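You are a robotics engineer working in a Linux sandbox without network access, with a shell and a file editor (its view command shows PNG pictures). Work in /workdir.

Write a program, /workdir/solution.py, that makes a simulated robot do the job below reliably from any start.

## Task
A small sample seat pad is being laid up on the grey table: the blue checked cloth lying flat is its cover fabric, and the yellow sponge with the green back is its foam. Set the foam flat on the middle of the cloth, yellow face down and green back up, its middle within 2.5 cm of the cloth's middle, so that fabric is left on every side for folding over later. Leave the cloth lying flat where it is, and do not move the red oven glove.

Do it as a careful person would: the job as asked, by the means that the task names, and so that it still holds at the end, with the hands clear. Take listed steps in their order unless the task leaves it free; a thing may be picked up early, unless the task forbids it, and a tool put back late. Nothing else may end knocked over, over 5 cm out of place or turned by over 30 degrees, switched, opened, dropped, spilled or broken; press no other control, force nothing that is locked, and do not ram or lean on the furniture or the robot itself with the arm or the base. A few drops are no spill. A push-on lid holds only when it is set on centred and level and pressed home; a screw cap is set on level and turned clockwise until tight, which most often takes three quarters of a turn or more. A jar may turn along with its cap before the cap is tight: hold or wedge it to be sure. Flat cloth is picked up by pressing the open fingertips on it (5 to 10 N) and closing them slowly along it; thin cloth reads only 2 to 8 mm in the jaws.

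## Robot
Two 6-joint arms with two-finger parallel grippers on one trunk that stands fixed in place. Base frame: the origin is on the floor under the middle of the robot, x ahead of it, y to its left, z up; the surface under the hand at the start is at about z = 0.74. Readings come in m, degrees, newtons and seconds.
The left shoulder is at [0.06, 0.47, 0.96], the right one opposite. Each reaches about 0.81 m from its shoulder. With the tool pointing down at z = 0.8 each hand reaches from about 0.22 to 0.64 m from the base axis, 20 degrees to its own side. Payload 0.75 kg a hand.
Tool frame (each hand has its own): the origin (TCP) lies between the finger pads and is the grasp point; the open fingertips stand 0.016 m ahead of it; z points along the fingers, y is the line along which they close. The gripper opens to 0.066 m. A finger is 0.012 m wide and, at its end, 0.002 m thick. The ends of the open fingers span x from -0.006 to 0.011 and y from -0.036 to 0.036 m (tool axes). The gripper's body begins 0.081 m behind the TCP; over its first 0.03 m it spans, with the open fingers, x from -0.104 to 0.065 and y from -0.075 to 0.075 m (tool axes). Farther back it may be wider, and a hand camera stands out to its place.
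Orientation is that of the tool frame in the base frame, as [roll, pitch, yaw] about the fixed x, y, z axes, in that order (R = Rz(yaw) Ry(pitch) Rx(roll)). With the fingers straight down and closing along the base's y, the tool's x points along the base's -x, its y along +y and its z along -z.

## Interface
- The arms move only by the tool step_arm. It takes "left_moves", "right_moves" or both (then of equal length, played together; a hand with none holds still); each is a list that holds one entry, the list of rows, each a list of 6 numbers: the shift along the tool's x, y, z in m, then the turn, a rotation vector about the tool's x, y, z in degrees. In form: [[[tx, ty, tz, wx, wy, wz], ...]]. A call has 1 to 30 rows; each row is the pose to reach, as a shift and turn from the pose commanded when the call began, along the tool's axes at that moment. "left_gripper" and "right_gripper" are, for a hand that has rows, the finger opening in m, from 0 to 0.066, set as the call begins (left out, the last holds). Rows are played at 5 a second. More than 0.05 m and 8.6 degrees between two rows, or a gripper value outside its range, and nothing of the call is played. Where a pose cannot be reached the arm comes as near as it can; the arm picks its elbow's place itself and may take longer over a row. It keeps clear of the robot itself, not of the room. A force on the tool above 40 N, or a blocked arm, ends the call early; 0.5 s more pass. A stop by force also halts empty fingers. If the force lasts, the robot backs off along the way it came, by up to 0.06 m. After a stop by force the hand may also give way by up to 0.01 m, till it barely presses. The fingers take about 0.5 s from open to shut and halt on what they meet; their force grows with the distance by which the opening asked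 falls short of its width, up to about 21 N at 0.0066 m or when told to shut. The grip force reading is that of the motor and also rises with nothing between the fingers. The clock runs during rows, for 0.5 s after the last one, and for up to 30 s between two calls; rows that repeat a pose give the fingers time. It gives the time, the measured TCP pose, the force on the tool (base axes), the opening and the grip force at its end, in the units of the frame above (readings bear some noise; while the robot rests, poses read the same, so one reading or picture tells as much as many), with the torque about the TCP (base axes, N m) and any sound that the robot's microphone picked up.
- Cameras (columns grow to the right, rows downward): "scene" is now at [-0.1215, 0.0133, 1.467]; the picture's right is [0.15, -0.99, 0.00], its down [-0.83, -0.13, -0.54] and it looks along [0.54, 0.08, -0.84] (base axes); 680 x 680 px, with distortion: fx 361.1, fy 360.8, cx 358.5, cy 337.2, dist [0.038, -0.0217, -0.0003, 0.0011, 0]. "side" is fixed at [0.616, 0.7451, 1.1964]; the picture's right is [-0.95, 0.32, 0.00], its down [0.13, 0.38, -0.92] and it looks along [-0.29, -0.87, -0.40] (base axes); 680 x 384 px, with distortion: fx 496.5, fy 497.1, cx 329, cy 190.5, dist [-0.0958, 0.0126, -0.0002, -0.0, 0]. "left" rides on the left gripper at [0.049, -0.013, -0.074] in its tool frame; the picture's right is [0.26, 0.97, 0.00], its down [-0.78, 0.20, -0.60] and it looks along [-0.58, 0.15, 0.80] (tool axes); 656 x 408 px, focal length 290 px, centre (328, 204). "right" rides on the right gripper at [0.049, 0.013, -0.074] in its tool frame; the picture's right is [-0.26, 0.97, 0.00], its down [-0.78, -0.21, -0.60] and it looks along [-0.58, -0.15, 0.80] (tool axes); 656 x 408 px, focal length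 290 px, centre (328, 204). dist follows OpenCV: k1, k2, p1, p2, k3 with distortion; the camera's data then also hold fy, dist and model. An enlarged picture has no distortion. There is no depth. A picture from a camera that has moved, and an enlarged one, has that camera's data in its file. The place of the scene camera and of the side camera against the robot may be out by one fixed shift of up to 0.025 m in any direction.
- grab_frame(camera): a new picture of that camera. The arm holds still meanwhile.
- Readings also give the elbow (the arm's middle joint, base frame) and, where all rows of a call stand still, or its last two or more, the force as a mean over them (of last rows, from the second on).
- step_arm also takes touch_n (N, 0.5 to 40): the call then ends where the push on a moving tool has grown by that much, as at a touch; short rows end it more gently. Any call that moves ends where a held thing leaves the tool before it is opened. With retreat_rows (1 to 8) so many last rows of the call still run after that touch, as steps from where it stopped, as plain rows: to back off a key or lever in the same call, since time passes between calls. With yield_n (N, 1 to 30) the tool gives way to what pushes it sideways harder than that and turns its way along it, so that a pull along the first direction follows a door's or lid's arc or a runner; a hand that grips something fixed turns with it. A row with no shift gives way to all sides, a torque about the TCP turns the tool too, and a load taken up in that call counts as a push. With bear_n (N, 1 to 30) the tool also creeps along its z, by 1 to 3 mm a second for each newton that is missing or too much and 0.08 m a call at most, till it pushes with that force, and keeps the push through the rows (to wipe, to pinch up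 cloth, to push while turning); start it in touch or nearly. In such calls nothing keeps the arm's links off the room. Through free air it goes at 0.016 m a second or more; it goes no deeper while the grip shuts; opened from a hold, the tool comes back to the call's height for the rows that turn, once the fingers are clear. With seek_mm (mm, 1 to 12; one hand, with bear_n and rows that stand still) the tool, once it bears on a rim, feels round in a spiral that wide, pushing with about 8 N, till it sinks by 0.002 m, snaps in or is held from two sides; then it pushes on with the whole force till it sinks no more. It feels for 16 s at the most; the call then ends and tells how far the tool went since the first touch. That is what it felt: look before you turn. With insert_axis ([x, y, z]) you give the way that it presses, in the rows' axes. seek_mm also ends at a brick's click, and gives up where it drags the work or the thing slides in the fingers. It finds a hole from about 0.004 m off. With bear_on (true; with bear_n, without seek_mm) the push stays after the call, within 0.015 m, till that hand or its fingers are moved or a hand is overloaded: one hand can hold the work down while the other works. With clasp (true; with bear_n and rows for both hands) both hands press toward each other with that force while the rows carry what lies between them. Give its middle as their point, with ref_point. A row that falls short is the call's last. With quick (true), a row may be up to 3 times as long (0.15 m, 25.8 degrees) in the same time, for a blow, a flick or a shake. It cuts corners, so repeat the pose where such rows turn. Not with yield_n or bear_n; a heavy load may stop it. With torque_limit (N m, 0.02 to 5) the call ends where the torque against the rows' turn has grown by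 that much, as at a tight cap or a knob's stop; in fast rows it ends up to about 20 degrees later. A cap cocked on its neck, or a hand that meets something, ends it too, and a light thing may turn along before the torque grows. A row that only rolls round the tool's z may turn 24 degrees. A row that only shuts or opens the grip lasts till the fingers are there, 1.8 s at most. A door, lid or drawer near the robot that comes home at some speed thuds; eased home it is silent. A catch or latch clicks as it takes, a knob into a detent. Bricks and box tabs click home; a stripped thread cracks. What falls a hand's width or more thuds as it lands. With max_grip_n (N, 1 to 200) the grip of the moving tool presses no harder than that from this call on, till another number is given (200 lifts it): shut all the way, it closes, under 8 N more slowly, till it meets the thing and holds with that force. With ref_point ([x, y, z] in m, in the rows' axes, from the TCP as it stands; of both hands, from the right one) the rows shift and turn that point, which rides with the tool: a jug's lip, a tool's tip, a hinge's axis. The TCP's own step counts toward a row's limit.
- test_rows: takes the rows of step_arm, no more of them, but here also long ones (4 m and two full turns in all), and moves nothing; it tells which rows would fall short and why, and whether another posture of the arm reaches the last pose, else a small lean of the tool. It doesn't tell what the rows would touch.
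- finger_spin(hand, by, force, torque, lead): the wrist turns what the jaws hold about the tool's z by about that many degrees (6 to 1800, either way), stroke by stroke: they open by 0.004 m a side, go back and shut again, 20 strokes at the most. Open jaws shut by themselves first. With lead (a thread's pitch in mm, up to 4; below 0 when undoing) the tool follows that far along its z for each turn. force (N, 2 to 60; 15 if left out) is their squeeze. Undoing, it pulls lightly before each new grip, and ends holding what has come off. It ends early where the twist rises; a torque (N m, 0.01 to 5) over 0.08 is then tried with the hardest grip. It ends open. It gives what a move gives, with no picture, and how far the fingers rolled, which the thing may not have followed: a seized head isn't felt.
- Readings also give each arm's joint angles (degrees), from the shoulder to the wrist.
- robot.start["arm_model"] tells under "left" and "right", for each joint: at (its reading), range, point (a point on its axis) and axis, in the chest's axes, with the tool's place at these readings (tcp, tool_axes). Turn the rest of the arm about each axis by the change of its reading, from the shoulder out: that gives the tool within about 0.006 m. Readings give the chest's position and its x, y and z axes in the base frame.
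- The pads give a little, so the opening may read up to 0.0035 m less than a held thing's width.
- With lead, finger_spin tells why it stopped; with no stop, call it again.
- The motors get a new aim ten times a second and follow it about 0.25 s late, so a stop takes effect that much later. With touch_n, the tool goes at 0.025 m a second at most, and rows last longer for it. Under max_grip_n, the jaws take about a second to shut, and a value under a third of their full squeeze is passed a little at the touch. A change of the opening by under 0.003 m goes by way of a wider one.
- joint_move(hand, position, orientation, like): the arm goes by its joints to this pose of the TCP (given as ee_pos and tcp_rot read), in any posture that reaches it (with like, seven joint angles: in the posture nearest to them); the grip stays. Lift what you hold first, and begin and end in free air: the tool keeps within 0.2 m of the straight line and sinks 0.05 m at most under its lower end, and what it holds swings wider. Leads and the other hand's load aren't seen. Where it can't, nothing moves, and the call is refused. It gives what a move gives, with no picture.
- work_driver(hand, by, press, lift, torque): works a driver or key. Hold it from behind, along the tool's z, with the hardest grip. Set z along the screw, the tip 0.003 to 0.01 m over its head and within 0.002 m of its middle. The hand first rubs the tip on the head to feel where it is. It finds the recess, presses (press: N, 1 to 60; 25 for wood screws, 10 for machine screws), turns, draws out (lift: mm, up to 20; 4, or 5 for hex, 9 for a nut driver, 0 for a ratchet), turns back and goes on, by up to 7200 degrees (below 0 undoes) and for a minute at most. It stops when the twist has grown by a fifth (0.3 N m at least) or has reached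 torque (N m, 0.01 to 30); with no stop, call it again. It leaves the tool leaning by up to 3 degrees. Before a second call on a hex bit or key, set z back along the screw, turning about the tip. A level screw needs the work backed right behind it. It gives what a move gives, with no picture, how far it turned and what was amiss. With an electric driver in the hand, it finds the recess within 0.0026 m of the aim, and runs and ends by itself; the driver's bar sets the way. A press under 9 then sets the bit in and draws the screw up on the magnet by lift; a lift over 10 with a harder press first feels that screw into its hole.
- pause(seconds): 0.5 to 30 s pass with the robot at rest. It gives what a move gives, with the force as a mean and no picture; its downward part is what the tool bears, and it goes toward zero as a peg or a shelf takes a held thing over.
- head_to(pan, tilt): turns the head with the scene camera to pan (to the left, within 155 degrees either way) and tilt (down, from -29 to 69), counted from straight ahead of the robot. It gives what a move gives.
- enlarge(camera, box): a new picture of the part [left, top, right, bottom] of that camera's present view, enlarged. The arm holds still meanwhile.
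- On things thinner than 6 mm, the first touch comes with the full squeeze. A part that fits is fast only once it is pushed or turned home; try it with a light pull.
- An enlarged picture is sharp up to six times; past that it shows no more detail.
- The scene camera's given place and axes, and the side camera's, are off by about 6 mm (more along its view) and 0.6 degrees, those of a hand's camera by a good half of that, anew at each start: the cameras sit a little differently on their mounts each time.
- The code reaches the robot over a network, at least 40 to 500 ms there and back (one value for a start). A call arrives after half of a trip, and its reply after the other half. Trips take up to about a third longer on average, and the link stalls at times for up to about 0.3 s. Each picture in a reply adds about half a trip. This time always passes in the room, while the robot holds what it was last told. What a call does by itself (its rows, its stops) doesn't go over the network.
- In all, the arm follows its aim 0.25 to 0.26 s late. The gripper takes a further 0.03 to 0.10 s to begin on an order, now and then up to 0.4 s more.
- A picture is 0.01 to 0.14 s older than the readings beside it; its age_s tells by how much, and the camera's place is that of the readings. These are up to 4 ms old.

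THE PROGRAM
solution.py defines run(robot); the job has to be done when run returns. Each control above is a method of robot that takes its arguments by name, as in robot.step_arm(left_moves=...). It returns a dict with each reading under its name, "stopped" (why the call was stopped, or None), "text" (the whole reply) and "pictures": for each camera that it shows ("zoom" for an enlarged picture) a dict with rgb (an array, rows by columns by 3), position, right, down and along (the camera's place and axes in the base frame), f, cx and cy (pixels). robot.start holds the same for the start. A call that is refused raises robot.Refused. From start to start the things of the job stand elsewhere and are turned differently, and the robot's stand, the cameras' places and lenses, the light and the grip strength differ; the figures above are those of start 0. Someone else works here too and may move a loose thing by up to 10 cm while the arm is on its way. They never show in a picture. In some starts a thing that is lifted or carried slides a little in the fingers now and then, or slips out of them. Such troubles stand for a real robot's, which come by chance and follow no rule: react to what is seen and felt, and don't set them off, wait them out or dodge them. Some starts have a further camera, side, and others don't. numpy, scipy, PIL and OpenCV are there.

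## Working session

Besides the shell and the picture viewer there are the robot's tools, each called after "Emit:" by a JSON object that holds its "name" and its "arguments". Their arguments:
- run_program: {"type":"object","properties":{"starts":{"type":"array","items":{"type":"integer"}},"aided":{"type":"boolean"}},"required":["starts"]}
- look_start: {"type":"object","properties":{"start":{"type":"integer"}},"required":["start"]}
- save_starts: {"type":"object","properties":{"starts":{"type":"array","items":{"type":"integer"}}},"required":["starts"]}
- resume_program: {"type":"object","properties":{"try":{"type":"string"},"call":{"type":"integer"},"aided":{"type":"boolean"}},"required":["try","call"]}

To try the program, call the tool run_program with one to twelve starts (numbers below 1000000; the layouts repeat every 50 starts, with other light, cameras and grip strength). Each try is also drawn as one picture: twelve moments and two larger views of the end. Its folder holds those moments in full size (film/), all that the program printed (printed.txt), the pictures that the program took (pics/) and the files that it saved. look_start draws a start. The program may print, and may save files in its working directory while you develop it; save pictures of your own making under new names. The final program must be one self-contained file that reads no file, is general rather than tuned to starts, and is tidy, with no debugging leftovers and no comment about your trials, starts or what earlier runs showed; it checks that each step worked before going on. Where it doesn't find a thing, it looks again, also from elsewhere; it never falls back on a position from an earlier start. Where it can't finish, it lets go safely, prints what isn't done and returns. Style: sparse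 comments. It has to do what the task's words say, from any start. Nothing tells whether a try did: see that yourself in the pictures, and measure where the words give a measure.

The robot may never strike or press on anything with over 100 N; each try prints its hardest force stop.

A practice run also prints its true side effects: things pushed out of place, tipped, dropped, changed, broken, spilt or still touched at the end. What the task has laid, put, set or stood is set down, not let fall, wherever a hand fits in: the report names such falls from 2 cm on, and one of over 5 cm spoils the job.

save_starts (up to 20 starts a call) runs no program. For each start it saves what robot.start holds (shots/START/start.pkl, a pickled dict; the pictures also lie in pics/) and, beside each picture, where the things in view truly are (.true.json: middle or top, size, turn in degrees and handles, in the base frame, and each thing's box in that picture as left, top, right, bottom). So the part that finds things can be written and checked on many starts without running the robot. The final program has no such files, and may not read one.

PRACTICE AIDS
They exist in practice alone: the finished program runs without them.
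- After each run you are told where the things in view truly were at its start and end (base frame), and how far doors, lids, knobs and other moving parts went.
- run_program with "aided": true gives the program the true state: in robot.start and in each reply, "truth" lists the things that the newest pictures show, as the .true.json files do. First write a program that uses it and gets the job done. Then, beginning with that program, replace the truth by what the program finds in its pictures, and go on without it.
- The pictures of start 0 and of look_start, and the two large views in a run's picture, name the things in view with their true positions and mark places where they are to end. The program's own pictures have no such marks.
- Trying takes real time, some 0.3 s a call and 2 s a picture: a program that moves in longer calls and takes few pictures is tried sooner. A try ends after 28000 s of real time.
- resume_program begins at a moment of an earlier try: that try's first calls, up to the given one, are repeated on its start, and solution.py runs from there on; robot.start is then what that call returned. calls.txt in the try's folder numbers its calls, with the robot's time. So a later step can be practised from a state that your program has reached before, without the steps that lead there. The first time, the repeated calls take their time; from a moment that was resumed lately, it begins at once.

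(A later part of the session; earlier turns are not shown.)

Emit:
{"name": "run_program", "arguments": {"starts": [930,931,932,933,934,935,936,937,938,939]}}

```text
start 930: the program ran to its end; ended at 34 s after 29 calls; force stops 0; side effects: none; picture: runs/059_start930/film.png
truly, at the start (base frame, m): sponge middle [0.329, 0.264, 0.756]; staff table top [0.43, -0.175, 0.74], turned 90.0 degrees; tea towel middle [0.37, -0.102, 0.743], its own corners [[0.537, -0.216, 0.741], [0.535, -0.211, 0.743], [0.528, -0.212, 0.744], [0.524, -0.212, 0.746]], 26% lying open; oven glove middle [0.647, 0.179, 0.754], turned 90.0 degrees
truly, at the end (base frame, m): sponge middle [0.365, -0.105, 0.76]; staff table top [0.43, -0.175, 0.74], turned 90.0 degrees; tea towel middle [0.37, -0.102, 0.743], its own corners [[0.537, -0.216, 0.741], [0.535, -0.211, 0.743], [0.529, -0.212, 0.744], [0.524, -0.212, 0.746]], 26% lying open
Done: the foam lies on the middle of the cloth.

start 931: the program ran to its end; ended at 30 s after 28 calls; force stops 0; side effects: none; picture: runs/059_start931/film.png
truly, at the start (base frame, m): sponge middle [0.347, 0.043, 0.756]; staff table top [0.58, -0.225, 0.74], turned 90.0 degrees; oven glove middle [0.566, 0.129, 0.754], turned 90.0 degrees; tea towel middle [0.52, -0.152, 0.743], its own corners [[0.687, -0.266, 0.741], [0.685, -0.261, 0.743], [0.678, -0.262, 0.744], [0.674, -0.262, 0.746]], 26% lying open
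truly, at the end (base frame, m): sponge middle [0.521, -0.144, 0.76]; staff table top [0.58, -0.225, 0.74], turned 90.0 degrees; tea towel middle [0.52, -0.152, 0.743], its own corners [[0.687, -0.266, 0.741], [0.685, -0.261, 0.743], [0.678, -0.262, 0.744], [0.674, -0.262, 0.746]], 26% lying open; oven glove middle [0.566, 0.129, 0.754], turned 90.0 degrees
Done: the foam lies on the middle of the cloth.

start 932: the program ran to its end; ended at 120 s after 111 calls; force stops 0; side effects: none; picture: runs/059_start932/film.png
truly, at the start (base frame, m): staff table top [0.48, -0.125, 0.74], turned 90.0 degrees; tea towel middle [0.415, -0.052, 0.755], its own corners [[0.58, -0.161, 0.742], [0.578, -0.157, 0.744], [0.572, -0.159, 0.747], [0.567, -0.158, 0.748]], 24% lying open; oven glove middle [0.618, 0.042, 0.754], turned 90.0 degrees
truly, at the end (base frame, m): staff table top [0.48, -0.125, 0.74], turned 90.0 degrees; tea towel middle [0.41, -0.078, 0.754], its own corners [[0.493, -0.239, 0.741], [0.493, -0.235, 0.743], [0.486, -0.234, 0.744], [0.481, -0.231, 0.746]], 21% lying open
Not done: the foam was not found.

start 933: the program ran to its end; ended at 31 s after 29 calls; force stops 0; side effects: none; picture: runs/059_start933/film.png
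truly, at the start (base frame, m): sponge middle [0.288, 0.111, 0.756]; staff table top [0.48, -0.175, 0.74], turned 90.0 degrees; tea towel middle [0.42, -0.102, 0.743], its own corners [[0.587, -0.216, 0.741], [0.585, -0.211, 0.743], [0.578, -0.212, 0.744], [0.574, -0.212, 0.746]], 26% lying open; oven glove middle [0.549, 0.179, 0.754], turned 90.0 degrees
truly, at the end (base frame, m): sponge middle [0.414, -0.1, 0.76]; staff table top [0.48, -0.175, 0.74], turned 90.0 degrees; tea towel middle [0.42, -0.102, 0.743], its own corners [[0.587, -0.216, 0.741], [0.585, -0.211, 0.743], [0.578, -0.212, 0.744], [0.574, -0.212, 0.746]], 26% lying open; oven glove middle [0.549, 0.179, 0.754], turned 90.0 degrees
Done: the foam lies on the middle of the cloth.

start 934: the program ran to its end; ended at 46 s after 29 calls; force stops 0; side effects: none; picture: runs/059_start934/film.png
truly, at the start (base frame, m): sponge middle [0.402, 0.154, 0.756]; staff table top [0.43, -0.175, 0.74], turned 90.0 degrees; tea towel middle [0.37, -0.102, 0.743], its own corners [[0.537, -0.216, 0.741], [0.535, -0.211, 0.743], [0.528, -0.212, 0.744], [0.524, -0.212, 0.746]], 26% lying open; oven glove middle [0.568, 0.092, 0.754], turned 90.0 degrees
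truly, at the end (base frame, m): sponge middle [0.38, -0.098, 0.76]; staff table top [0.43, -0.175, 0.74], turned 90.0 degrees; tea towel middle [0.37, -0.102, 0.743], its own corners [[0.537, -0.216, 0.741], [0.535, -0.211, 0.743], [0.528, -0.212, 0.744], [0.524, -0.212, 0.746]], 26% lying open
Done: the foam lies on the middle of the cloth.

start 935: the program ran to its end; ended at 30 s after 28 calls; force stops 0; side effects: none; picture: runs/059_start935/film.png
truly, at the start (base frame, m): sponge middle [0.301, 0.18, 0.756]; staff table top [0.53, -0.075, 0.74], turned 90.0 degrees; tea towel middle [0.47, -0.002, 0.743], its own corners [[0.637, -0.116, 0.741], [0.635, -0.111, 0.743], [0.628, -0.112, 0.744], [0.624, -0.112, 0.746]], 26% lying open; oven glove middle [0.668, 0.203, 0.754], turned 90.0 degrees
truly, at the end (base frame, m): sponge middle [0.47, 0.003, 0.76]; staff table top [0.53, -0.075, 0.74], turned 90.0 degrees
Done: the foam lies on the middle of the cloth.

start 936: the program ran to its end; ended at 43 s after 30 calls; force stops 0; side effects: none; picture: runs/059_start936/film.png
truly, at the start (base frame, m): sponge middle [0.457, 0.101, 0.756]; staff table top [0.48, -0.225, 0.74], turned 90.0 degrees; tea towel middle [0.422, -0.151, 0.744], its own corners [[0.589, -0.263, 0.741], [0.587, -0.259, 0.743], [0.581, -0.261, 0.744], [0.575, -0.261, 0.746]], 25% lying open; oven glove middle [0.618, -0.015, 0.754], turned 90.0 degrees
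truly, at the end (base frame, m): sponge middle [0.432, -0.147, 0.76]; staff table top [0.48, -0.225, 0.74], turned 90.0 degrees; tea towel middle [0.422, -0.151, 0.744], its own corners [[0.589, -0.263, 0.741], [0.587, -0.259, 0.743], [0.581, -0.261, 0.744], [0.575, -0.261, 0.746]], 25% lying open
Done: the foam lies on the middle of the cloth.

start 937: the program ran to its end; ended at 34 s after 34 calls; force stops 0; side effects: none; picture: runs/059_start937/film.png
truly, at the start (base frame, m): sponge middle [0.327, 0.153, 0.756]; staff table top [0.48, -0.225, 0.74], turned 90.0 degrees; tea towel middle [0.42, -0.152, 0.743], its own corners [[0.587, -0.266, 0.741], [0.585, -0.261, 0.743], [0.578, -0.262, 0.744], [0.574, -0.262, 0.746]], 26% lying open; oven glove middle [0.546, 0.129, 0.754], turned 90.0 degrees
truly, at the end (base frame, m): sponge middle [0.431, -0.147, 0.76]; staff table top [0.48, -0.225, 0.74], turned 90.0 degrees; tea towel middle [0.42, -0.152, 0.743], its own corners [[0.587, -0.266, 0.741], [0.585, -0.261, 0.743], [0.578, -0.262, 0.744], [0.574, -0.262, 0.746]], 26% lying open; oven glove middle [0.546, 0.129, 0.754], turned 90.0 degrees
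Done: the foam lies on the middle of the cloth.

start 938: the program ran to its end; ended at 62 s after 51 calls; force stops 0; side effects: none; picture: runs/059_start938/film.png
truly, at the start (base frame, m): sponge middle [0.296, 0.197, 0.756]; staff table top [0.48, -0.225, 0.74], turned 90.0 degrees; tea towel middle [0.42, -0.152, 0.743], its own corners [[0.587, -0.266, 0.741], [0.585, -0.261, 0.743], [0.578, -0.262, 0.744], [0.574, -0.262, 0.746]], 26% lying open; oven glove middle [0.454, 0.129, 0.754], turned 90.0 degrees
truly, at the end (base frame, m): sponge middle [0.42, -0.149, 0.76]; staff table top [0.48, -0.225, 0.74], turned 90.0 degrees; tea towel middle [0.42, -0.152, 0.743], its own corners [[0.587, -0.266, 0.741], [0.585, -0.261, 0.743], [0.578, -0.262, 0.744], [0.574, -0.262, 0.746]], 26% lying open; oven glove middle [0.454, 0.129, 0.754], turned 90.0 degrees
Done: the foam lies on the middle of the cloth.

start 939: the program ran to its end; ended at 30 s after 25 calls; force stops 0; side effects: none; picture: runs/059_start939/film.png
truly, at the start (base frame, m): sponge middle [0.417, 0.067, 0.756]; staff table top [0.48, -0.225, 0.74], turned 90.0 degrees; tea towel middle [0.42, -0.152, 0.743], its own corners [[0.587, -0.266, 0.741], [0.585, -0.261, 0.743], [0.578, -0.262, 0.744], [0.574, -0.262, 0.746]], 26% lying open; oven glove middle [0.673, 0.129, 0.754], turned 90.0 degrees
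truly, at the end (base frame, m): sponge middle [0.417, -0.144, 0.76]; staff table top [0.48, -0.225, 0.74], turned 90.0 degrees; tea towel middle [0.42, -0.152, 0.743], its own corners [[0.587, -0.266, 0.741], [0.585, -0.261, 0.743], [0.578, -0.262, 0.744], [0.574, -0.262, 0.746]], 26% lying open
Done: the foam lies on the middle of the cloth.
```

Emit:
{"name": "run_program", "arguments": {"starts": [940,941,942,943,944,945,946,947,948,949]}}

```text
start 940: the program ran to its end; ended at 34 s after 29 calls; force stops 0; side effects: none; picture: runs/060_start940/film.png
truly, at the start (base frame, m): sponge middle [0.358, 0.214, 0.756]; staff table top [0.43, -0.175, 0.74], turned 90.0 degrees; tea towel middle [0.372, -0.101, 0.743], its own corners [[0.539, -0.213, 0.741], [0.537, -0.21, 0.743], [0.53, -0.211, 0.744], [0.525, -0.21, 0.746]], 26% lying open; oven glove middle [0.568, 0.113, 0.754], turned 90.0 degrees
truly, at the end (base frame, m): sponge middle [0.376, -0.098, 0.76]; staff table top [0.43, -0.175, 0.74], turned 90.0 degrees; tea towel middle [0.372, -0.101, 0.743], its own corners [[0.539, -0.213, 0.741], [0.537, -0.21, 0.743], [0.53, -0.211, 0.744], [0.525, -0.21, 0.746]], 26% lying open; oven glove middle [0.568, 0.113, 0.754], turned 90.0 degrees
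Done: the foam lies on the middle of the cloth.

start 941: the program ran to its end; ended at 34 s after 29 calls; force stops 0; side effects: none; picture: runs/060_start941/film.png
truly, at the start (base frame, m): sponge middle [0.369, 0.13, 0.756]; staff table top [0.53, -0.275, 0.74], turned 90.0 degrees; tea towel middle [0.47, -0.202, 0.743], its own corners [[0.637, -0.316, 0.741], [0.635, -0.311, 0.743], [0.628, -0.312, 0.744], [0.624, -0.312, 0.746]], 26% lying open; oven glove middle [0.668, 0.11, 0.754], turned 90.0 degrees
truly, at the end (base frame, m): sponge middle [0.462, -0.202, 0.76]; staff table top [0.53, -0.275, 0.74], turned 90.0 degrees; tea towel middle [0.47, -0.202, 0.743], its own corners [[0.637, -0.316, 0.741], [0.635, -0.311, 0.743], [0.628, -0.312, 0.744], [0.624, -0.312, 0.746]], 26% lying open
Done: the foam lies on the middle of the cloth.

start 942: the program ran to its end; ended at 35 s after 27 calls; force stops 0; side effects: none; picture: runs/060_start942/film.png
truly, at the start (base frame, m): sponge middle [0.429, 0.043, 0.756]; staff table top [0.43, -0.225, 0.74], turned 90.0 degrees; tea towel middle [0.371, -0.151, 0.743], its own corners [[0.539, -0.263, 0.741], [0.537, -0.258, 0.743], [0.53, -0.26, 0.744], [0.526, -0.26, 0.746]], 26% lying open; oven glove middle [0.568, 0.032, 0.754], turned 90.0 degrees
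truly, at the end (base frame, m): sponge middle [0.368, -0.155, 0.76]; staff table top [0.43, -0.225, 0.74], turned 90.0 degrees; tea towel middle [0.371, -0.151, 0.743], its own corners [[0.539, -0.263, 0.741], [0.537, -0.258, 0.743], [0.531, -0.26, 0.744], [0.526, -0.26, 0.746]], 26% lying open
Done: the foam lies on the middle of the cloth.

start 943: the program ran to its end; ended at 45 s after 36 calls; force stops 0; side effects: none; picture: runs/060_start943/film.png
truly, at the start (base frame, m): sponge middle [0.33, 0.169, 0.756]; staff table top [0.53, -0.275, 0.74], turned 90.0 degrees; tea towel middle [0.47, -0.201, 0.743], its own corners [[0.637, -0.316, 0.741], [0.635, -0.311, 0.743], [0.629, -0.312, 0.744], [0.624, -0.312, 0.746]], 26% lying open; oven glove middle [0.618, 0.079, 0.754], turned 90.0 degrees
truly, at the end (base frame, m): sponge middle [0.465, -0.201, 0.76]; staff table top [0.53, -0.275, 0.74], turned 90.0 degrees; tea towel middle [0.471, -0.203, 0.743], its own corners [[0.638, -0.316, 0.741], [0.636, -0.311, 0.743], [0.63, -0.312, 0.744], [0.625, -0.312, 0.746]], 26% lying open
Done: the foam lies on the middle of the cloth.

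start 944: the program ran to its end; ended at 45 s after 30 calls; force stops 0; side effects: none; picture: runs/060_start944/film.png
truly, at the start (base frame, m): sponge middle [0.333, 0.033, 0.756]; staff table top [0.58, -0.225, 0.74], turned 90.0 degrees; tea towel middle [0.52, -0.152, 0.743], its own corners [[0.687, -0.266, 0.741], [0.685, -0.261, 0.743], [0.678, -0.262, 0.744], [0.674, -0.262, 0.746]], 26% lying open; oven glove middle [0.638, 0.129, 0.754], turned 90.0 degrees
truly, at the end (base frame, m): sponge middle [0.528, -0.146, 0.76]; staff table top [0.58, -0.225, 0.74], turned 90.0 degrees; tea towel middle [0.52, -0.152, 0.743], its own corners [[0.687, -0.266, 0.741], [0.685, -0.261, 0.743], [0.678, -0.262, 0.744], [0.674, -0.262, 0.746]], 26% lying open
Done: the foam lies on the middle of the cloth.

start 945: the program ran to its end; ended at 32 s after 29 calls; force stops 0; side effects: none; picture: runs/060_start945/film.png
truly, at the start (base frame, m): sponge middle [0.467, 0.079, 0.756]; staff table top [0.43, -0.225, 0.74], turned 90.0 degrees; tea towel middle [0.37, -0.152, 0.743], its own corners [[0.537, -0.266, 0.741], [0.535, -0.261, 0.743], [0.528, -0.262, 0.744], [0.524, -0.262, 0.746]], 26% lying open; oven glove middle [0.605, 0.129, 0.754], turned 90.0 degrees
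truly, at the end (base frame, m): sponge middle [0.36, -0.157, 0.76]; staff table top [0.43, -0.225, 0.74], turned 90.0 degrees; tea towel middle [0.37, -0.152, 0.743], its own corners [[0.537, -0.266, 0.741], [0.535, -0.261, 0.743], [0.528, -0.262, 0.744], [0.524, -0.262, 0.746]], 26% lying open; oven glove middle [0.605, 0.129, 0.754], turned 90.0 degrees
Done: the foam lies on the middle of the cloth.

start 946: the program ran to its end; ended at 90 s after 77 calls; force stops 0; side effects: none; picture: runs/060_start946/film.png
truly, at the start (base frame, m): sponge middle [0.395, -0.017, 0.756]; staff table top [0.48, -0.175, 0.74], turned 90.0 degrees; tea towel middle [0.419, -0.099, 0.751], its own corners [[0.585, -0.206, 0.741], [0.583, -0.201, 0.743], [0.577, -0.203, 0.744], [0.572, -0.203, 0.746]], 24% lying open; oven glove middle [0.618, 0.007, 0.754], turned 90.0 degrees
truly, at the end (base frame, m): sponge middle [0.419, -0.102, 0.76]; staff table top [0.48, -0.175, 0.74], turned 90.0 degrees; tea towel middle [0.41, -0.109, 0.743], its own corners [[0.567, -0.233, 0.741], [0.566, -0.23, 0.743], [0.559, -0.231, 0.744], [0.554, -0.231, 0.746]], 26% lying open
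Done: the foam lies on the middle of the cloth.

start 947: the program ran to its end; ended at 34 s after 26 calls; force stops 0; side effects: none; picture: runs/060_start947/film.png
truly, at the start (base frame, m): sponge middle [0.313, 0.087, 0.756]; staff table top [0.48, -0.175, 0.74], turned 90.0 degrees; tea towel middle [0.421, -0.101, 0.745], its own corners [[0.588, -0.212, 0.741], [0.587, -0.208, 0.743], [0.581, -0.21, 0.744], [0.575, -0.21, 0.746]], 25% lying open; oven glove middle [0.618, 0.022, 0.754], turned 90.0 degrees
truly, at the end (base frame, m): sponge middle [0.425, -0.101, 0.76]; staff table top [0.48, -0.175, 0.74], turned 90.0 degrees; tea towel middle [0.421, -0.101, 0.745], its own corners [[0.588, -0.212, 0.741], [0.587, -0.208, 0.743], [0.581, -0.21, 0.744], [0.576, -0.21, 0.746]], 25% lying open
Done: the foam lies on the middle of the cloth.

start 948: the program ran to its end; ended at 30 s after 28 calls; force stops 0; side effects: none; picture: runs/060_start948/film.png
truly, at the start (base frame, m): sponge middle [0.404, 0.128, 0.756]; staff table top [0.43, -0.175, 0.74], turned 90.0 degrees; tea towel middle [0.37, -0.102, 0.743], its own corners [[0.537, -0.216, 0.741], [0.535, -0.211, 0.743], [0.529, -0.212, 0.744], [0.524, -0.212, 0.746]], 26% lying open; oven glove middle [0.568, 0.225, 0.754], turned 90.0 degrees
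truly, at the end (base frame, m): sponge middle [0.362, -0.101, 0.76]; staff table top [0.43, -0.175, 0.74], turned 90.0 degrees; tea towel middle [0.37, -0.102, 0.743], its own corners [[0.537, -0.216, 0.741], [0.535, -0.211, 0.743], [0.529, -0.212, 0.744], [0.524, -0.212, 0.746]], 26% lying open; oven glove middle [0.568, 0.225, 0.754], turned 90.0 degrees
Done: the foam lies on the middle of the cloth.

start 949: the program ran to its end; ended at 41 s after 32 calls; force stops 0; side effects: none; picture: runs/060_start949/film.png
truly, at the start (base frame, m): sponge middle [0.332, -0.008, 0.758]; staff table top [0.48, -0.225, 0.74], turned 90.0 degrees; tea towel middle [0.417, -0.148, 0.746], its own corners [[0.583, -0.263, 0.741], [0.581, -0.259, 0.743], [0.575, -0.259, 0.744], [0.57, -0.258, 0.746]], 26% lying open; oven glove middle [0.56, 0.129, 0.754], turned 90.0 degrees
truly, at the end (base frame, m): sponge middle [0.342, -0.006, 0.756]; staff table top [0.48, -0.225, 0.74], turned 90.0 degrees; tea towel middle [0.415, -0.14, 0.745], its own corners [[0.575, -0.262, 0.741], [0.573, -0.258, 0.743], [0.567, -0.258, 0.744], [0.562, -0.256, 0.746]], 25% lying open; oven glove middle [0.56, 0.129, 0.754], turned 90.0 degrees
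Not done: the foam is caught in the cloth.
```

```bash
cd /workdir && md5sum solution.py && ls runs | tail -55 && cat dev/ends.py && wc -l solution.py
```

```text
6f257d123a730cf059b231b38352df73  solution.py
055_start742
055_start827
055_start829
055_start830
055_start837
056_start900
056_start901
056_start902
056_start903
056_start904
056_start905
056_start906
056_start907
056_start908
056_start909
057_start910
057_start911
057_start912
057_start913
057_start914
057_start915
057_start916
057_start917
057_start918
057_start919
058_start920
058_start921
058_start922
058_start923
058_start924
058_start925
058_start926
058_start927
058_start928
058_start929
059_start930
059_start931
059_start932
059_start933
059_start934
059_start935
059_start936
059_start937
059_start938
059_start939
060_start940
060_start941
060_start942
060_start943
060_start944
060_start945
060_start946
060_start947
060_start948
060_start949
import sys,glob,pickle,cv2,numpy as np
ims=[]
for d in sys.argv[1:]:
    zs=[f for f in sorted(glob.glob(d+'/pics/*zoom*.png'))]
    col=[]
    for f in (zs[0],zs[-1]):
        im=cv2.imread(f); h,w=im.shape[:2]; s=min(330/w,330/h); im=cv2.resize(im,None,fx=s,fy=s); o=np.zeros((330,330,3),'uint8'); o[:im.shape[0],:im.shape[1]]=im[:330,:330]
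        cv2.putText(o,d.split('start')[1],(5,22),0,.7,(0,255,255),2); col.append(o)
    ims.append(np.vstack(col))
while len(ims)%6 and len(ims)>6: ims.append(ims[0]*0)
cv2.imwrite('dev/m.jpg',np.vstack([np.hstack(ims[i:i+6]) for i in range(0,len(ims),6)]))
951 solution.py
```

```bash
cd /workdir && cat solution.py | head -c 29000
```

```text
"""Set the foam (a sponge), green back up, on the middle of the checked cloth."""
from dataclasses import dataclass, replace
from itertools import permutations, product

import cv2
import numpy as np
from scipy import ndimage
from scipy.optimize import least_squares
from scipy.spatial.transform import Rotation

TABLE_Z = 0.74
CLOTH_HALF = np.array([0.165, 0.116])
CLOTH_THICK = 0.004
FOAM_HALF = np.array([0.0475, 0.0323])
FOAM_THICK = 0.032
FOAM_BACK = 0.006
FOAM_CORNER = 0.009
OPEN = 0.066
TIP = np.array([0.004, 0.0, 0.016])
PAD = np.array([0.004, 0.0, 0.006])
UP = np.array([0.0, 0.0, 1.0])
CORNERS = np.array([[1, 1], [1, -1], [-1, -1], [-1, 1]])

BITE = 0.019
GRIP_DEPTH = 0.012
SQUEEZE = 0.018
HOLD_N = 1.2
LIFT = 0.041
OVERHANG = 0.094
MOST_SAG = 0.04
LONGEST_LEG = 0.22
GLOVE_BERTH = 0.025
CLEAR_Z = TABLE_Z + 0.12
BOTH_HANDS = np.array([0.36, 0.0])
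HEM = 0.025
PRESS_N = 6
FARTHEST_DRAW = 0.15
FARTHEST_SLIDE = 0.2
LEEWAY = 0.012
NEAR_MIDDLE = 0.014
NEAR_HOME = 0.024

# Maps are views from above of this part of the room; rows run along y, columns along x.
MAP_FROM = np.array([0.05, -0.60])
MAP_TO = np.array([0.90, 0.70])
CELL = 0.002
GRID = np.stack(np.meshgrid(*(np.arange(a, b, CELL) for a, b in zip(MAP_FROM, MAP_TO))), -1)


class Unfinished(Exception):
    pass


def unit(degrees):
    return np.array([np.cos(np.radians(degrees)), np.sin(np.radians(degrees))])


def bearing(vector):
    return float(np.degrees(np.arctan2(vector[1], vector[0])))


def wrap(degrees, period=360):
    return (degrees + period / 2) % period - period / 2


def turn(vector):
    return Rotation.from_rotvec(vector, degrees=True).as_matrix()


def turn_vector(matrix):
    return Rotation.from_matrix(matrix).as_rotvec(degrees=True)


def at_height(xy, z):
    xy = np.asarray(xy, float)
    return np.concatenate([xy, np.broadcast_to(z, xy.shape[:-1])[..., None]], -1)


def morph(mask, operation, radius):
    kernel = cv2.getStructuringElement(cv2.MORPH_ELLIPSE, (2 * round(radius) + 1,) * 2)
    return cv2.morphologyEx(mask.astype(np.uint8), operation, kernel) > 0


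def grow(mask, radius):
    return morph(mask, cv2.MORPH_DILATE, radius)


def largest(mask):
    labels, count = ndimage.label(mask)
    return labels == 1 + np.bincount(labels.ravel())[1:].argmax() if count else mask


def rim(mask):
    return mask & ~ndimage.binary_erosion(mask, border_value=1)


def outside(excess):
    """Signed distance from a box, given how far a point lies beyond each of its faces."""
    return np.linalg.norm(np.maximum(excess, 0), axis=-1) + np.minimum(excess.max(-1), 0)


@dataclass
class Slab:
    """A level, oblong thing; yaw is the bearing of its long side."""
    xy: np.ndarray
    yaw: float
    half: np.ndarray
    top: float

    def local(self, xy):
        return (xy - self.xy) @ np.array([unit(self.yaw), unit(self.yaw + 90)]).T

    def world(self, local):
        return self.xy + local @ np.array([unit(self.yaw), unit(self.yaw + 90)])

    def distance(self, xy, corner=0.0):
        return outside(np.abs(self.local(xy)) - self.half + corner) - corner

    def moved_like(self, before, after, scale):
        return Slab(after.xy + scale * (self.xy - before.xy), after.yaw + self.yaw - before.yaw,
                    self.half, after.top + self.top - before.top)

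    def points(self, margin=0.0):
        steps = np.linspace(-1, 1, 15)
        return self.world(np.stack(np.meshgrid(steps, steps), -1).reshape(-1, 2) * (self.half + margin))


class View:
    """A picture with its camera's geometry, sorted by colour."""

    def __init__(self, picture):
        self.origin = np.array(picture["position"], float)
        self.axes = np.array([picture[key] for key in ("right", "down", "along")], float).T
        self.lens = np.array([[picture["f"], 0, picture["cx"] - 0.5],
                              [0, picture.get("fy", picture["f"]), picture["cy"] - 0.5], [0, 0, 1]])
        self.rgb = np.ascontiguousarray(picture["rgb"], np.uint8)
        if picture.get("dist") is not None:
            self.rgb = cv2.undistort(self.rgb, self.lens, np.array(picture["dist"], float))
        self.sort_colours()

    def sort_colours(self):
        image = cv2.GaussianBlur(self.rgb.astype(np.float32), (0, 0), 0.8)
        some = image[::4, ::4].reshape(-1, 3)
        low = some.min(1)
        pale = some[(low >= 0.5 * some.max(1)) & (low >= 0.6 * np.percentile(low, 95))]
        image /= np.median(pale if len(pale) else some, 0) + 1
        hue, saturation, self.value = cv2.split(cv2.cvtColor(image, cv2.COLOR_RGB2HSV))
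        r, g, b = cv2.split(image)

        def colour(middle, spread, least_saturation, least_chroma, strength):
            core = ((abs(wrap(hue - middle)) < spread) & (saturation > least_saturation)
                    & (saturation * self.value > least_chroma))
            core = morph(core, cv2.MORPH_OPEN, 1)
            nearby = cv2.blur(strength * core, (9, 9)) / (cv2.blur(np.float32(core), (9, 9)) + 1e-6)
            return grow(core, 3) & (strength > 0.5 * nearby)

        self.green = colour(130, 35, 0.28, 0.03, g - np.maximum(r, b))
        self.yellow = colour(50, 12, 0.36, 0.12, np.minimum(r, g) - b)
        self.blue = colour(223, 12, 0.45, 0.15, b - np.maximum(r, g))
        self.red = colour(0, 12, 0.6, 0.15, r - np.maximum(g, b))
        self.bluish = b > 1.12 * np.maximum(r, g) + 0.02
        self.dark = (self.value < 0.42) & ~(self.green | self.yellow | self.blue | self.red)

    def pixels(self, points):
        seen = (points - self.origin) @ self.axes @ self.lens.T
        return seen[..., :2] / np.maximum(seen[..., 2:], 1e-6)

    def rays(self, pixels):
        rays = at_height(pixels, 1.0) @ np.linalg.inv(self.lens).T @ self.axes.T
        return rays / np.linalg.norm(rays, axis=-1, keepdims=True)

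    def sample(self, image, points, beyond=0.0):
        pixels = self.pixels(points)
        return ndimage.map_coordinates(np.float32(image), [pixels[..., 1], pixels[..., 0]], order=1, cval=beyond)

    def takes_in(self, points):
        return self.sample(np.ones_like(self.value), points).min() > 0.5

    def map(self, mask, z, beyond=0.0):
        return self.sample(mask, at_height(GRID, z), beyond) > 0.5

    def cloth_map(self, z):
        checks = largest(morph(self.map(self.blue, z), cv2.MORPH_CLOSE, 0.016 / CELL))
        return checks | (grow(checks, 0.012 / CELL) & self.map(self.bluish & ~self.dark, z))


def find_cloth(view):
    z = TABLE_Z + CLOTH_THICK
    mask = ndimage.binary_fill_holes(view.cloth_map(z))
    if mask.sum() * CELL ** 2 < 2 * CLOTH_HALF.prod():
        return None
    unseen = grow(morph(view.map(view.dark, z, 1.0), cv2.MORPH_OPEN, 4), 6)
    hull = cv2.convexHull(np.argwhere(mask)[:, ::-1].astype(np.int32))
    edge = rim(cv2.fillConvexPoly(np.zeros(mask.shape, np.uint8), hull, 1) > 0)
    edge = GRID[edge & grow(mask, 2) & ~unseen & ~grow(view.map(view.red, z), 10)]
    if len(edge) < 50:
        return None
    middle, _, yaw = cv2.minAreaRect(np.float32(GRID[mask] * 1000))

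    def misfit(q):
        return np.r_[Slab(q[:2], q[2], q[3:], z).distance(edge), q[3:] - CLOTH_HALF]

    fits = [least_squares(misfit, [middle[0] / 1000, middle[1] / 1000, guess, *CLOTH_HALF],
                          x_scale=[0.01, 0.01, 3, 0.01, 0.01], loss="soft_l1", f_scale=0.005)
            for guess in (yaw, yaw + 90)]
    best = min(fits, key=lambda fit: fit.cost).x
    return Slab(best[:2], wrap(best[2], 180), best[3:], z)


def search_foam(view):
    """The rough place of the foam, which may lie partly under the cloth."""
    top = TABLE_Z + FOAM_THICK
    green, yellow = view.map(view.green, top), view.map(view.yellow, top)
    seen = largest(grow(green | yellow, 3)) & (green | yellow)
    if seen.sum() < 30:
        return None
    open_table = ~(seen | view.cloth_map(top) | morph(view.map(view.dark, top, 1.0), cv2.MORPH_OPEN, 4))
    row, column = np.argwhere(seen).mean(0).astype(int)
    near = np.s_[max(row - 80, 0):row + 80, max(column - 80, 0):column + 80]
    on_back = np.float32(2.0 * green - yellow - open_table)[near]
    on_side = np.float32(2.0 * yellow + green - open_table)[near]
    slant = (view.origin[:2] - GRID[row, column]) * FOAM_THICK / (view.origin[2] - TABLE_Z)
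    patch = np.stack(np.meshgrid(*[np.arange(-45, 46) * CELL] * 2), -1)
    best, foam = -np.inf, None
    for yaw in range(0, 180, 5):
        layers = [Slab(slant * k, yaw, FOAM_HALF, top).distance(patch, FOAM_CORNER) < 0 for k in (0, 0.5, 1)]
        score = (cv2.filter2D(on_back, -1, np.float32(layers[0]))
                 + cv2.filter2D(on_side, -1, np.float32((layers[1] | layers[2]) & ~layers[0])))
        if score.max() > best:
            best = score.max()
            foam = Slab(GRID[near].reshape(-1, 2)[score.argmax()], yaw, FOAM_HALF, top)
    return foam


def ray_gaps(origin, rays, foam, depth):
    """By how much each ray misses the foam's top `depth` metres; negative where it runs through them."""
    def gap(lengths):
        points = origin + rays[:, None] * lengths[..., None]
        excess = np.stack([foam.distance(points[..., :2], FOAM_CORNER),
                           abs(points[..., 2] - foam.top + depth / 2) - depth / 2], -1)
        return outside(excess + 0.002) - 0.002

    lengths = (rays @ (at_height(foam.xy, foam.top) - origin))[:, None]
    for span in (0.06, 0.015, 0.004, 0.001):
        tried = lengths + np.linspace(-span, span, 9)
        gaps = gap(tried)
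        lengths = np.take_along_axis(tried, gaps.argmin(1)[:, None], 1)
    return gaps.min(1)


def fit_foam(view, guess, pivot=None):
    """Fit the foam's shape to its outline.

    For a hand camera, pivot is the TCP: the foam's height and the hand's unread lean about it are fitted too.
    Returns the foam and the lean, or None twice.
    """
    green = ndimage.binary_fill_holes(view.green)
    whole = morph(green | view.yellow, cv2.MORPH_CLOSE, 3)
    whole = ndimage.binary_fill_holes(largest(grow(whole, 5)) & whole)
    outlines = []
    for mask, depth in ((green & whole, FOAM_BACK), (whole, FOAM_THICK)):
        pixels = np.argwhere(rim(mask))[:, ::-1]
        if len(pixels) > 20:
            outlines.append((view.rays(pixels[::1 + len(pixels) // 90 * 2]), depth))
    if not outlines:
        return None, None
    centre = view.origin if pivot is None else pivot
    freedom = np.array([0.03, 0.03, 5.0] + ([0.0] * 3 if pivot is None else [0.004, 2.5, 2.5]))

    def model(q):
        q = q * freedom
        return Slab(guess.xy + q[:2], guess.yaw + q[2], FOAM_HALF, guess.top + q[3]), turn([q[4], q[5], 0])

    def gaps(q):
        foam, lean = model(q)
        origin = centre + lean @ (view.origin - centre)
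        return np.concatenate([ray_gaps(origin, rays @ lean.T, foam, depth) for rays, depth in outlines])

    def misfit(q, blur):
        # An outline well inside the shape is only the edge of something in front of it.
        gap = gaps(q) / blur
        return np.r_[gap / np.sqrt(1 + np.where(gap < 0, gap ** 2, gap / 2)), q]

    def refine(q, blur):
        return least_squares(misfit, q, args=(blur,), max_nfev=15, xtol=1e-3, ftol=1e-3)

    rough = [refine(np.r_[step * unit(guess.yaw), np.zeros(4)], 0.004) for step in (-1, 0, 1)]
    q = refine(min(rough, key=lambda fit: fit.cost).x, 0.001).x
    gap = gaps(q)
    if np.mean(gap > 0.004) > 0.1 or np.mean(abs(gap) < 0.002) < 0.25:
        return None, None
    return model(q)


def find_foam(view):
    """The foam, or None, and the share of its green back that shows."""
    guess = search_foam(view)
    if guess is None:
        return None, 0.0
    fitted = fit_foam(view, guess)[0]
    foam = fitted or guess
    back = at_height(foam.points(-0.007), foam.top)
    if fitted is None and view.sample(view.green | view.yellow, back).mean() < 0.6:
        return None, 0.0
    return foam, float(view.sample(view.green, back).mean())


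def pattern_match(before, after, foam):
    """How well the cloth's checks, away from the foam, line up in two views: near 1 if it has not moved."""
    z = TABLE_Z + CLOTH_THICK
    shown = ~grow(~(before.cloth_map(z) & after.cloth_map(z)), 5) & (foam.distance(GRID) > 0.05)
    shades = [np.log(view.sample(view.value, at_height(GRID, z)) + 0.1) for view in (before, after)]
    first, second = ((shade - cv2.blur(shade, (9, 9)))[shown] for shade in shades)
    return first @ second / (np.linalg.norm(first) * np.linalg.norm(second) + 1e-9)


def camera_shift(view, position, axes):
    """How far a hand camera sits from its given place (tool axes), going by the open fingertips in its view."""
    brightness = np.log(view.value + 0.1)
    shifts = np.stack(np.meshgrid(*[np.arange(-32, 32.1, 0.5)] * 2), -1).reshape(-1, 1, 2)
    camera_side = np.sign((view.origin - position) @ axes[:, 1])
    tips, found = [], []
    for side in (-1, 1):
        ridge = (0.0225, -0.021) if side == camera_side else (0.0157, -0.0106)
        outline = np.array([[x, side * OPEN / 2, z] for x, z in (ridge, (0.0088, 0.016), (0, 0.016), (-0.004, -0.008))])
        outline = position + outline @ axes.T
        corners = view.pixels(outline)
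        edge, normals = [], []
        for a, b in zip(corners, corners[1:]):
            normal = unit(bearing(b - a) + 90)
            edge.extend(np.linspace(a, b, 14)[1:-1])
            normals.extend([1.5 * normal * np.sign(normal @ (a - corners.mean(0)))] * 12)
        outer, inner = (ndimage.map_coordinates(brightness, (shifts + edge + way * np.array(normals)).T[::-1],
                                                order=1, mode="nearest") for way in (1, -1))
        score = np.sqrt(np.maximum(outer - inner, 0)).mean(0)
        if score.max() < 0.5:
            return None
        tips.append(outline[1:3].mean(0))
        found.append(view.pixels(tips[-1]) + shifts[score.argmax(), 0])
    return least_squares(lambda q: np.r_[(view.pixels(np.array(tips) - axes @ q) - found).ravel(), q / 0.004],
                         np.zeros(3), x_scale=0.001).x


def tool_axes(facing, tilt):
    """Fingers down, the hand camera toward the bearing `facing`, the wrist leaning that way by `tilt`."""
    return Rotation.from_euler("ZXY", [facing, 180, -tilt], degrees=True).as_matrix()


def tool_pose(xy, z, facing, tilt, part=PAD):
    """The TCP's pose that brings that part of the fingers to the place."""
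    axes = tool_axes(facing, tilt)
    return at_height(xy, z) - axes @ part, axes


class Arm:
    LINK, HAND = 0.302, 0.200
    LOWEST_ELBOW = 9.0
    # How far friction makes each moving joint trail its aim.
    JOINT_LAG = np.radians([0.12, 1.0, 0.45, 0.16, 0.21, 0.18])

    def __init__(self, robot, readings, name):
        self.robot, self.readings, self.name = robot, readings, name
        self.model = readings["arm_model"][name]
        self.shoulder = np.add(readings["chest position"], self.model["point"][1])
        side = np.sign(self.shoulder[1])
        self.parked = np.array([0.33, 0.38 * side, 0.98]), tool_axes(110 * side, 0)
        self.lag = np.zeros(6)
        self.lean = np.eye(3)
        self.camera_shift = None
        self.missed = []

    @property
    def position(self):
        return np.array(self.readings[f"{self.name}_ee_pos"], float)

    @property
    def read_axes(self):
        return Rotation.from_euler("xyz", self.readings[f"{self.name}_tcp_rot"], degrees=True).as_matrix()

    @property
    def axes(self):
        return self.lean @ self.read_axes

    @property
    def joints(self):
        return np.radians(np.delete(self.readings[f"{self.name}_joint angles"], 2))

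    @property
    def opening(self):
        return self.readings[f"{self.name}_gripper_width"]

    @property
    def squeeze(self):
        return self.readings[f"{self.name}_gripper_force"]

    def place_of(self, part):
        return self.position + self.axes @ part

    def strain(self, position, axes):
        """0 where the elbow is well bent, 1 or more where the arm is too straight to be steered well."""
        wrist = position - self.HAND * axes[:, 2] - self.shoulder
        span = np.array([np.hypot(*wrist[:2]), wrist[2]])
        stretch = np.linalg.norm(span - self.LINK * unit(max(self.LOWEST_ELBOW, bearing(span))))
        forearm = bearing(span) - np.degrees(np.arccos(min(np.linalg.norm(span) / 2 / self.LINK, 1)))
        bend = forearm - bearing([axes[:2, 2] @ unit(bearing(wrist)), axes[2, 2]])
        roll = wrap(bearing(axes[:, 0]) - bearing(-wrist))
        if span[0] < 0.2 or bend < 10 or abs(roll) > 125:
            return np.inf
        return max(stretch + 0.05 - self.LINK, 0) / 0.03

    def can_follow(self, poses):
        rows = [np.r_[(position - self.position) @ self.read_axes, turn_vector(self.read_axes.T @ axes)].tolist()
                for position, axes in poses]
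        return "fall short" not in self.robot.test_rows(**{f"{self.name}_moves": [rows]})["text"]

    def jacobian(self, joints):
        rotation, shift, axes, points = np.eye(3), np.zeros(3), [], []
        links = (np.delete(self.model[key], 2, 0) for key in ("axis", "point", "at"))
        for angle, axis, point, at in zip(np.degrees(joints), *links):
            axes.append(rotation @ axis)
            points.append(rotation @ point + shift)
            rotation = rotation @ turn(axis * (angle - at))
            shift = points[-1] - rotation @ point
        return np.hstack([np.cross(axes, rotation @ self.model["tcp"] + shift - points), axes]).T

    def joint_change(self, joints, shift, twist):
        return np.linalg.lstsq(self.jacobian(joints), np.r_[shift, np.radians(twist)], rcond=0.005)[0]

    def rows(self, position, axes, speed):
        """Rows along a straight line, each aimed ahead by the lag of the joints that it moves."""
        shift, twist = position - self.position, turn_vector(self.lean.T @ axes @ self.read_axes.T)
        count = int(np.clip(max(np.linalg.norm(shift) * 5 / speed, np.linalg.norm(twist) / 7) + 1, 1, 22))
        joints = self.joints
        first = self.jacobian(joints) @ self.lag
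        frame = turn(np.degrees(first[3:])) @ self.read_axes
        rows = [np.zeros(6)]
        for done in np.linspace(0, 1, count + 1):
            change = self.joint_change(joints, shift / count, twist / count)
            joints = joints + change * (done > 0)
            self.lag = np.clip(self.lag + 20 * count * change, -self.JOINT_LAG, self.JOINT_LAG)
            lead = self.jacobian(joints) @ self.lag
            aim = turn(np.degrees(lead[3:])) @ turn(twist * done) @ self.read_axes
            row = np.r_[frame.T @ (shift * done + lead[:3] - first[:3]), turn_vector(frame.T @ aim)]
            step = row - rows[-1]
            parts = int(max(np.linalg.norm(step[:3]) / 0.049, np.linalg.norm(step[3:]) / 8.5)) + 1
            rows.extend(np.linspace(rows[-1], row, parts + 1)[1:])
        return np.array(rows[1:31]).tolist()

    def play(self, rows, opening=None, **options):
        if opening is not None:
            options[f"{self.name}_gripper"] = opening
        self.readings.update(self.robot.step_arm(**{f"{self.name}_moves": [rows]}, **options))
        if self.readings["stopped"]:
            self.lag = np.zeros(6)
        return not self.readings["stopped"]

    def move(self, position, axes=None, speed=0.15, within=0.03, **options):
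        """Move straight, and again while still not within that distance. False after a stop."""
        axes = self.axes if axes is None else axes
        for _ in range(3):
            if not self.play(self.rows(position, axes, speed), **options):
                return False
            off_turn = np.linalg.norm(turn_vector(axes @ self.axes.T))
            if np.linalg.norm(position - self.position) < within and off_turn < 8:
                return True
        return np.linalg.norm(position - self.position) < 0.03

    def rise(self, z, speed=0.15):
        if self.position[2] < z - 0.015:
            self.move(at_height(self.position[:2], z), speed=speed)

    def set_fingers(self, opening):
        still = [[0.0] * 6] * 3
        return self.play(still, opening) or self.play(still, opening)

    def press(self):
        return self.play([[0.0] * 6] * 12, bear_n=PRESS_N) and self.place_of(TIP)[2] < TABLE_Z + 0.02

    def drag(self, shift, twist, speed):
        """Slide the pressing fingertips along the table, and on again if friction leaves them short."""
        end, axes = self.position[:2] + shift, turn(twist * UP) @ self.axes
        for _ in range(3):
            if not self.play(self.rows(at_height(end, self.position[2]), axes, speed), bear_n=PRESS_N):
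                return
            if np.linalg.norm(end - self.position[:2]) < 0.012:
                return

    def look(self):
        view = View(self.robot.grab_frame(camera=self.name)["pictures"][self.name])
        if self.camera_shift is None and self.opening > OPEN - 0.001:
            self.camera_shift = camera_shift(view, self.position, self.read_axes)
        if self.camera_shift is not None:
            view.origin += self.read_axes @ self.camera_shift
        return view

    def see_foam(self, guess):
        foam, lean = fit_foam(self.look(), guess, self.position)
        if foam is None:
            return None
        self.lean = turn((turn_vector(self.lean) + turn_vector(lean)) / 2)
        # A fit that comes out too low must not lead the fingertips into the table.
        return replace(foam, top=max(foam.top, TABLE_Z + FOAM_THICK))

    def sees_foam_in_jaws(self):
        view = self.look()
        between = np.array([self.place_of(PAD + [0, y, 0]) for y in np.linspace(-0.005, 0.005, 5)])
        return view.sample(grow(view.green | view.yellow, 8), between).mean() > 0.5

    def holds_foam(self):
        return self.squeeze > HOLD_N and self.sees_foam_in_jaws()

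    def foam_sag(self):
        """How far the held foam's free end hangs down, going by how much of its back shows between the fingers."""
        view = self.look()
        away = at_height(-unit(bearing(self.axes[:, 0])), 0.0)
        across = self.place_of(PAD) + np.linspace(-0.02, 0.02, 21)[:, None] * self.axes[:, 1]
        for cos, sin in map(unit, range(0, 90, 3)):
            on_back = across + OVERHANG * 2 / 3 * (cos * away - sin * UP) + GRIP_DEPTH * (sin * away + cos * UP)
            if view.sample(view.green, on_back).max() > 0.5:
                return OVERHANG * sin
        return OVERHANG

    def bring(self, position, axes, speed):
        """Move with the foam in the fingers. It may chatter there and stop the arm; another squeeze settles it."""
        for opening in (None, None, SQUEEZE - 0.004, None, SQUEEZE + 0.009, None, SQUEEZE, None):
            if opening:
                self.set_fingers(opening)
            arrived = self.move(position, axes, speed=speed, within=0.008)
            if not self.holds_foam():
                return False
            if arrived or np.linalg.norm(position - self.position) < 0.008:
                return True
        return False

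    def let_go(self, z):
        """Lower what is held until the TCP is at that height, open and draw back."""
        for _ in range(4):
            if self.position[2] > z + 0.004 and self.squeeze > HOLD_N:
                self.move(at_height(self.position[:2], z), speed=0.04)
        self.set_fingers(OPEN)
        self.move(self.position + 0.01 * self.axes[:, 0] + 0.05 * UP, speed=0.08)


@dataclass
class Scene:
    cloth: Slab
    foam: Slab
    bare: float
    glove: np.ndarray
    home: Slab

    @property
    def scale(self):
        """True lengths over seen ones; the head camera's height is not known exactly."""
        return np.clip(CLOTH_HALF[1] / self.cloth.half[1], 0.97, 1.04)

    @property
    def cloth_displaced(self):
        return np.linalg.norm(self.home.xy - self.cloth.xy) > NEAR_HOME

    @property
    def aim(self):
        """The cloth's middle; once the cloth is back in its place, a little toward where that middle first lay."""
        return self.cloth.xy if self.cloth_displaced else (2 * self.cloth.xy + self.home.xy) / 3

    @property
    def foam_on_cloth(self):
        return self.bare > 0.8 and self.cloth.distance(self.foam.points()).max() < 0

    @property
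    def foam_placed(self):
        off = np.linalg.norm(self.foam.xy - self.aim) + np.linalg.norm(self.aim - self.cloth.xy)
        return self.foam_on_cloth and off < NEAR_MIDDLE

    @property
    def foam_free(self):
        """The cloth is neither over the foam nor against its side."""
        gap = self.cloth.distance(self.foam.points()).min()
        return gap > 0 or (self.bare > 0.9 and gap < -0.03) or self.foam_on_cloth

    def cloth_pushed(self, before):
        """The cloth has gone the same way as the foam since that earlier scene."""
        if not (before and before.foam and self.foam):
            return False
        shifts = self.cloth.xy - before.cloth.xy, self.foam.xy - before.foam.xy
        return min(map(np.linalg.norm, shifts)) > 0.01 and abs(wrap(bearing(shifts[0]) - bearing(shifts[1]))) < 60

    def glove_gap(self, xy):
        return np.linalg.norm(self.glove[:, None] - np.reshape(xy, (-1, 2)), axis=-1).min(initial=1.0)

    def surely_on_table(self, xy):
        hull = cv2.convexHull(np.float32(np.vstack([self.cloth.points(), self.foam.points()])))
        return cv2.pointPolygonTest(hull, xy, True) > 0.03

    def foam_at(self, xy, yaw):
        return Slab(xy, yaw, FOAM_HALF, TABLE_Z + FOAM_THICK + CLOTH_THICK * (self.cloth.distance(xy) < 0))


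@dataclass
class Grip:
    """A hold across one corner of the foam, which is as wide as the open jaws."""
    arm: Arm
    corner: np.ndarray
    tilt: float

    def facing(self, foam):
        return foam.yaw + bearing(self.corner)

    def misses(self, foam):
        return sum(abs(wrap(self.facing(foam) - facing)) < 20 for facing in self.arm.missed)

    def pose(self, foam, back=0.0, up=0.0):
        xy = foam.world(self.corner * foam.half) + (back - BITE) * unit(self.facing(foam))
        return tool_pose(xy, foam.top - GRIP_DEPTH + up, self.facing(foam), self.tilt)

    def fingertips(self, foam, back=0.0):
        position, axes = self.pose(foam, back)
        return np.array([position + axes @ (TIP + [0, y, 0]) for y in (-OPEN / 2, OPEN / 2)])[:, :2]

    def strain(self, foam, scene, back=0.0):
        if scene.glove_gap([self.fingertips(foam), self.fingertips(foam, back)]) < 0.02:
            return np.inf
        return max(self.arm.strain(*self.pose(foam, *station)) for station in ((0, 0), (back, 0), (back, 0.08)))

    def convey(self, foam, route, high):
        """Lift the foam and bring it over the route, higher by as much as it sags. False if the hold is poor."""
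        extra = 0.0
        for place in [foam] + route:
            while True:
                if not self.arm.bring(*self.pose(place, up=high + extra - place.top), 0.06 if place is foam else 0.1):
                    return False
                sag = extra if place is route[-1] else self.arm.foam_sag()
                if sag > MOST_SAG and place is foam and self.misses(foam) < 2:
                    return False
                if sag < extra + 0.01:
                    break
                extra = sag
        return True


@dataclass
class Plan:
    cost: float
    grip: Grip
    goal: Slab


def grips(arms):
    return [Grip(*choice) for choice in product(arms, CORNERS, (0, 8, 15, 22, 30))]


def cheapest(plans, foam):
    """The cheapest plan that the robot says it can follow; a grip costs more each time it has missed."""
    for plan in sorted(plans, key=lambda plan: plan.cost + 15 * plan.grip.misses(foam) ** 2)[:16]:
        stations = ((foam, 0.1), (foam, 0), (foam, LIFT), (plan.goal, LIFT), (plan.goal, 0))
        if plan.grip.arm.can_follow([plan.grip.pose(place, up=up) for place, up in stations]):
            return plan
    return None


def carries(scene, arms, foam, xy, most_strain=1.0):
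    twists = wrap(scene.cloth.yaw - foam.yaw + np.arange(0, 360, 90))
    plans = []
    for grip, twist in product(grips(arms), twists[abs(twists) < 100]):
        goal = scene.foam_at(xy, foam.yaw + twist)
        picking, placing = grip.strain(foam, scene), grip.strain(goal, scene)
        if picking < most_strain and placing < 1:
            reach = np.linalg.norm(grip.pose(goal)[0] - grip.arm.shoulder)
            plans.append(Plan(grip.tilt + 0.4 * abs(twist) + 100 * (reach + max(picking, placing)), grip, goal))
    return plans


def plan_carry(scene, arms):
    """Straight to the cloth's middle if one hand can, else to a free spot from which the other hand can."""
    cloth, foam, middle = scene.cloth, scene.foam, scene.aim
    plan = cheapest(carries(scene, arms, foam, middle), foam)
    spots = sorted(GRID[::10, ::10].reshape(-1, 2), key=lambda spot: np.linalg.norm(spot - BOTH_HANDS))
    for spot, (giver, taker) in product(spots, permutations(arms)):
        if plan:
            return plan
        if scene.surely_on_table(spot) and abs(cloth.distance(spo
```

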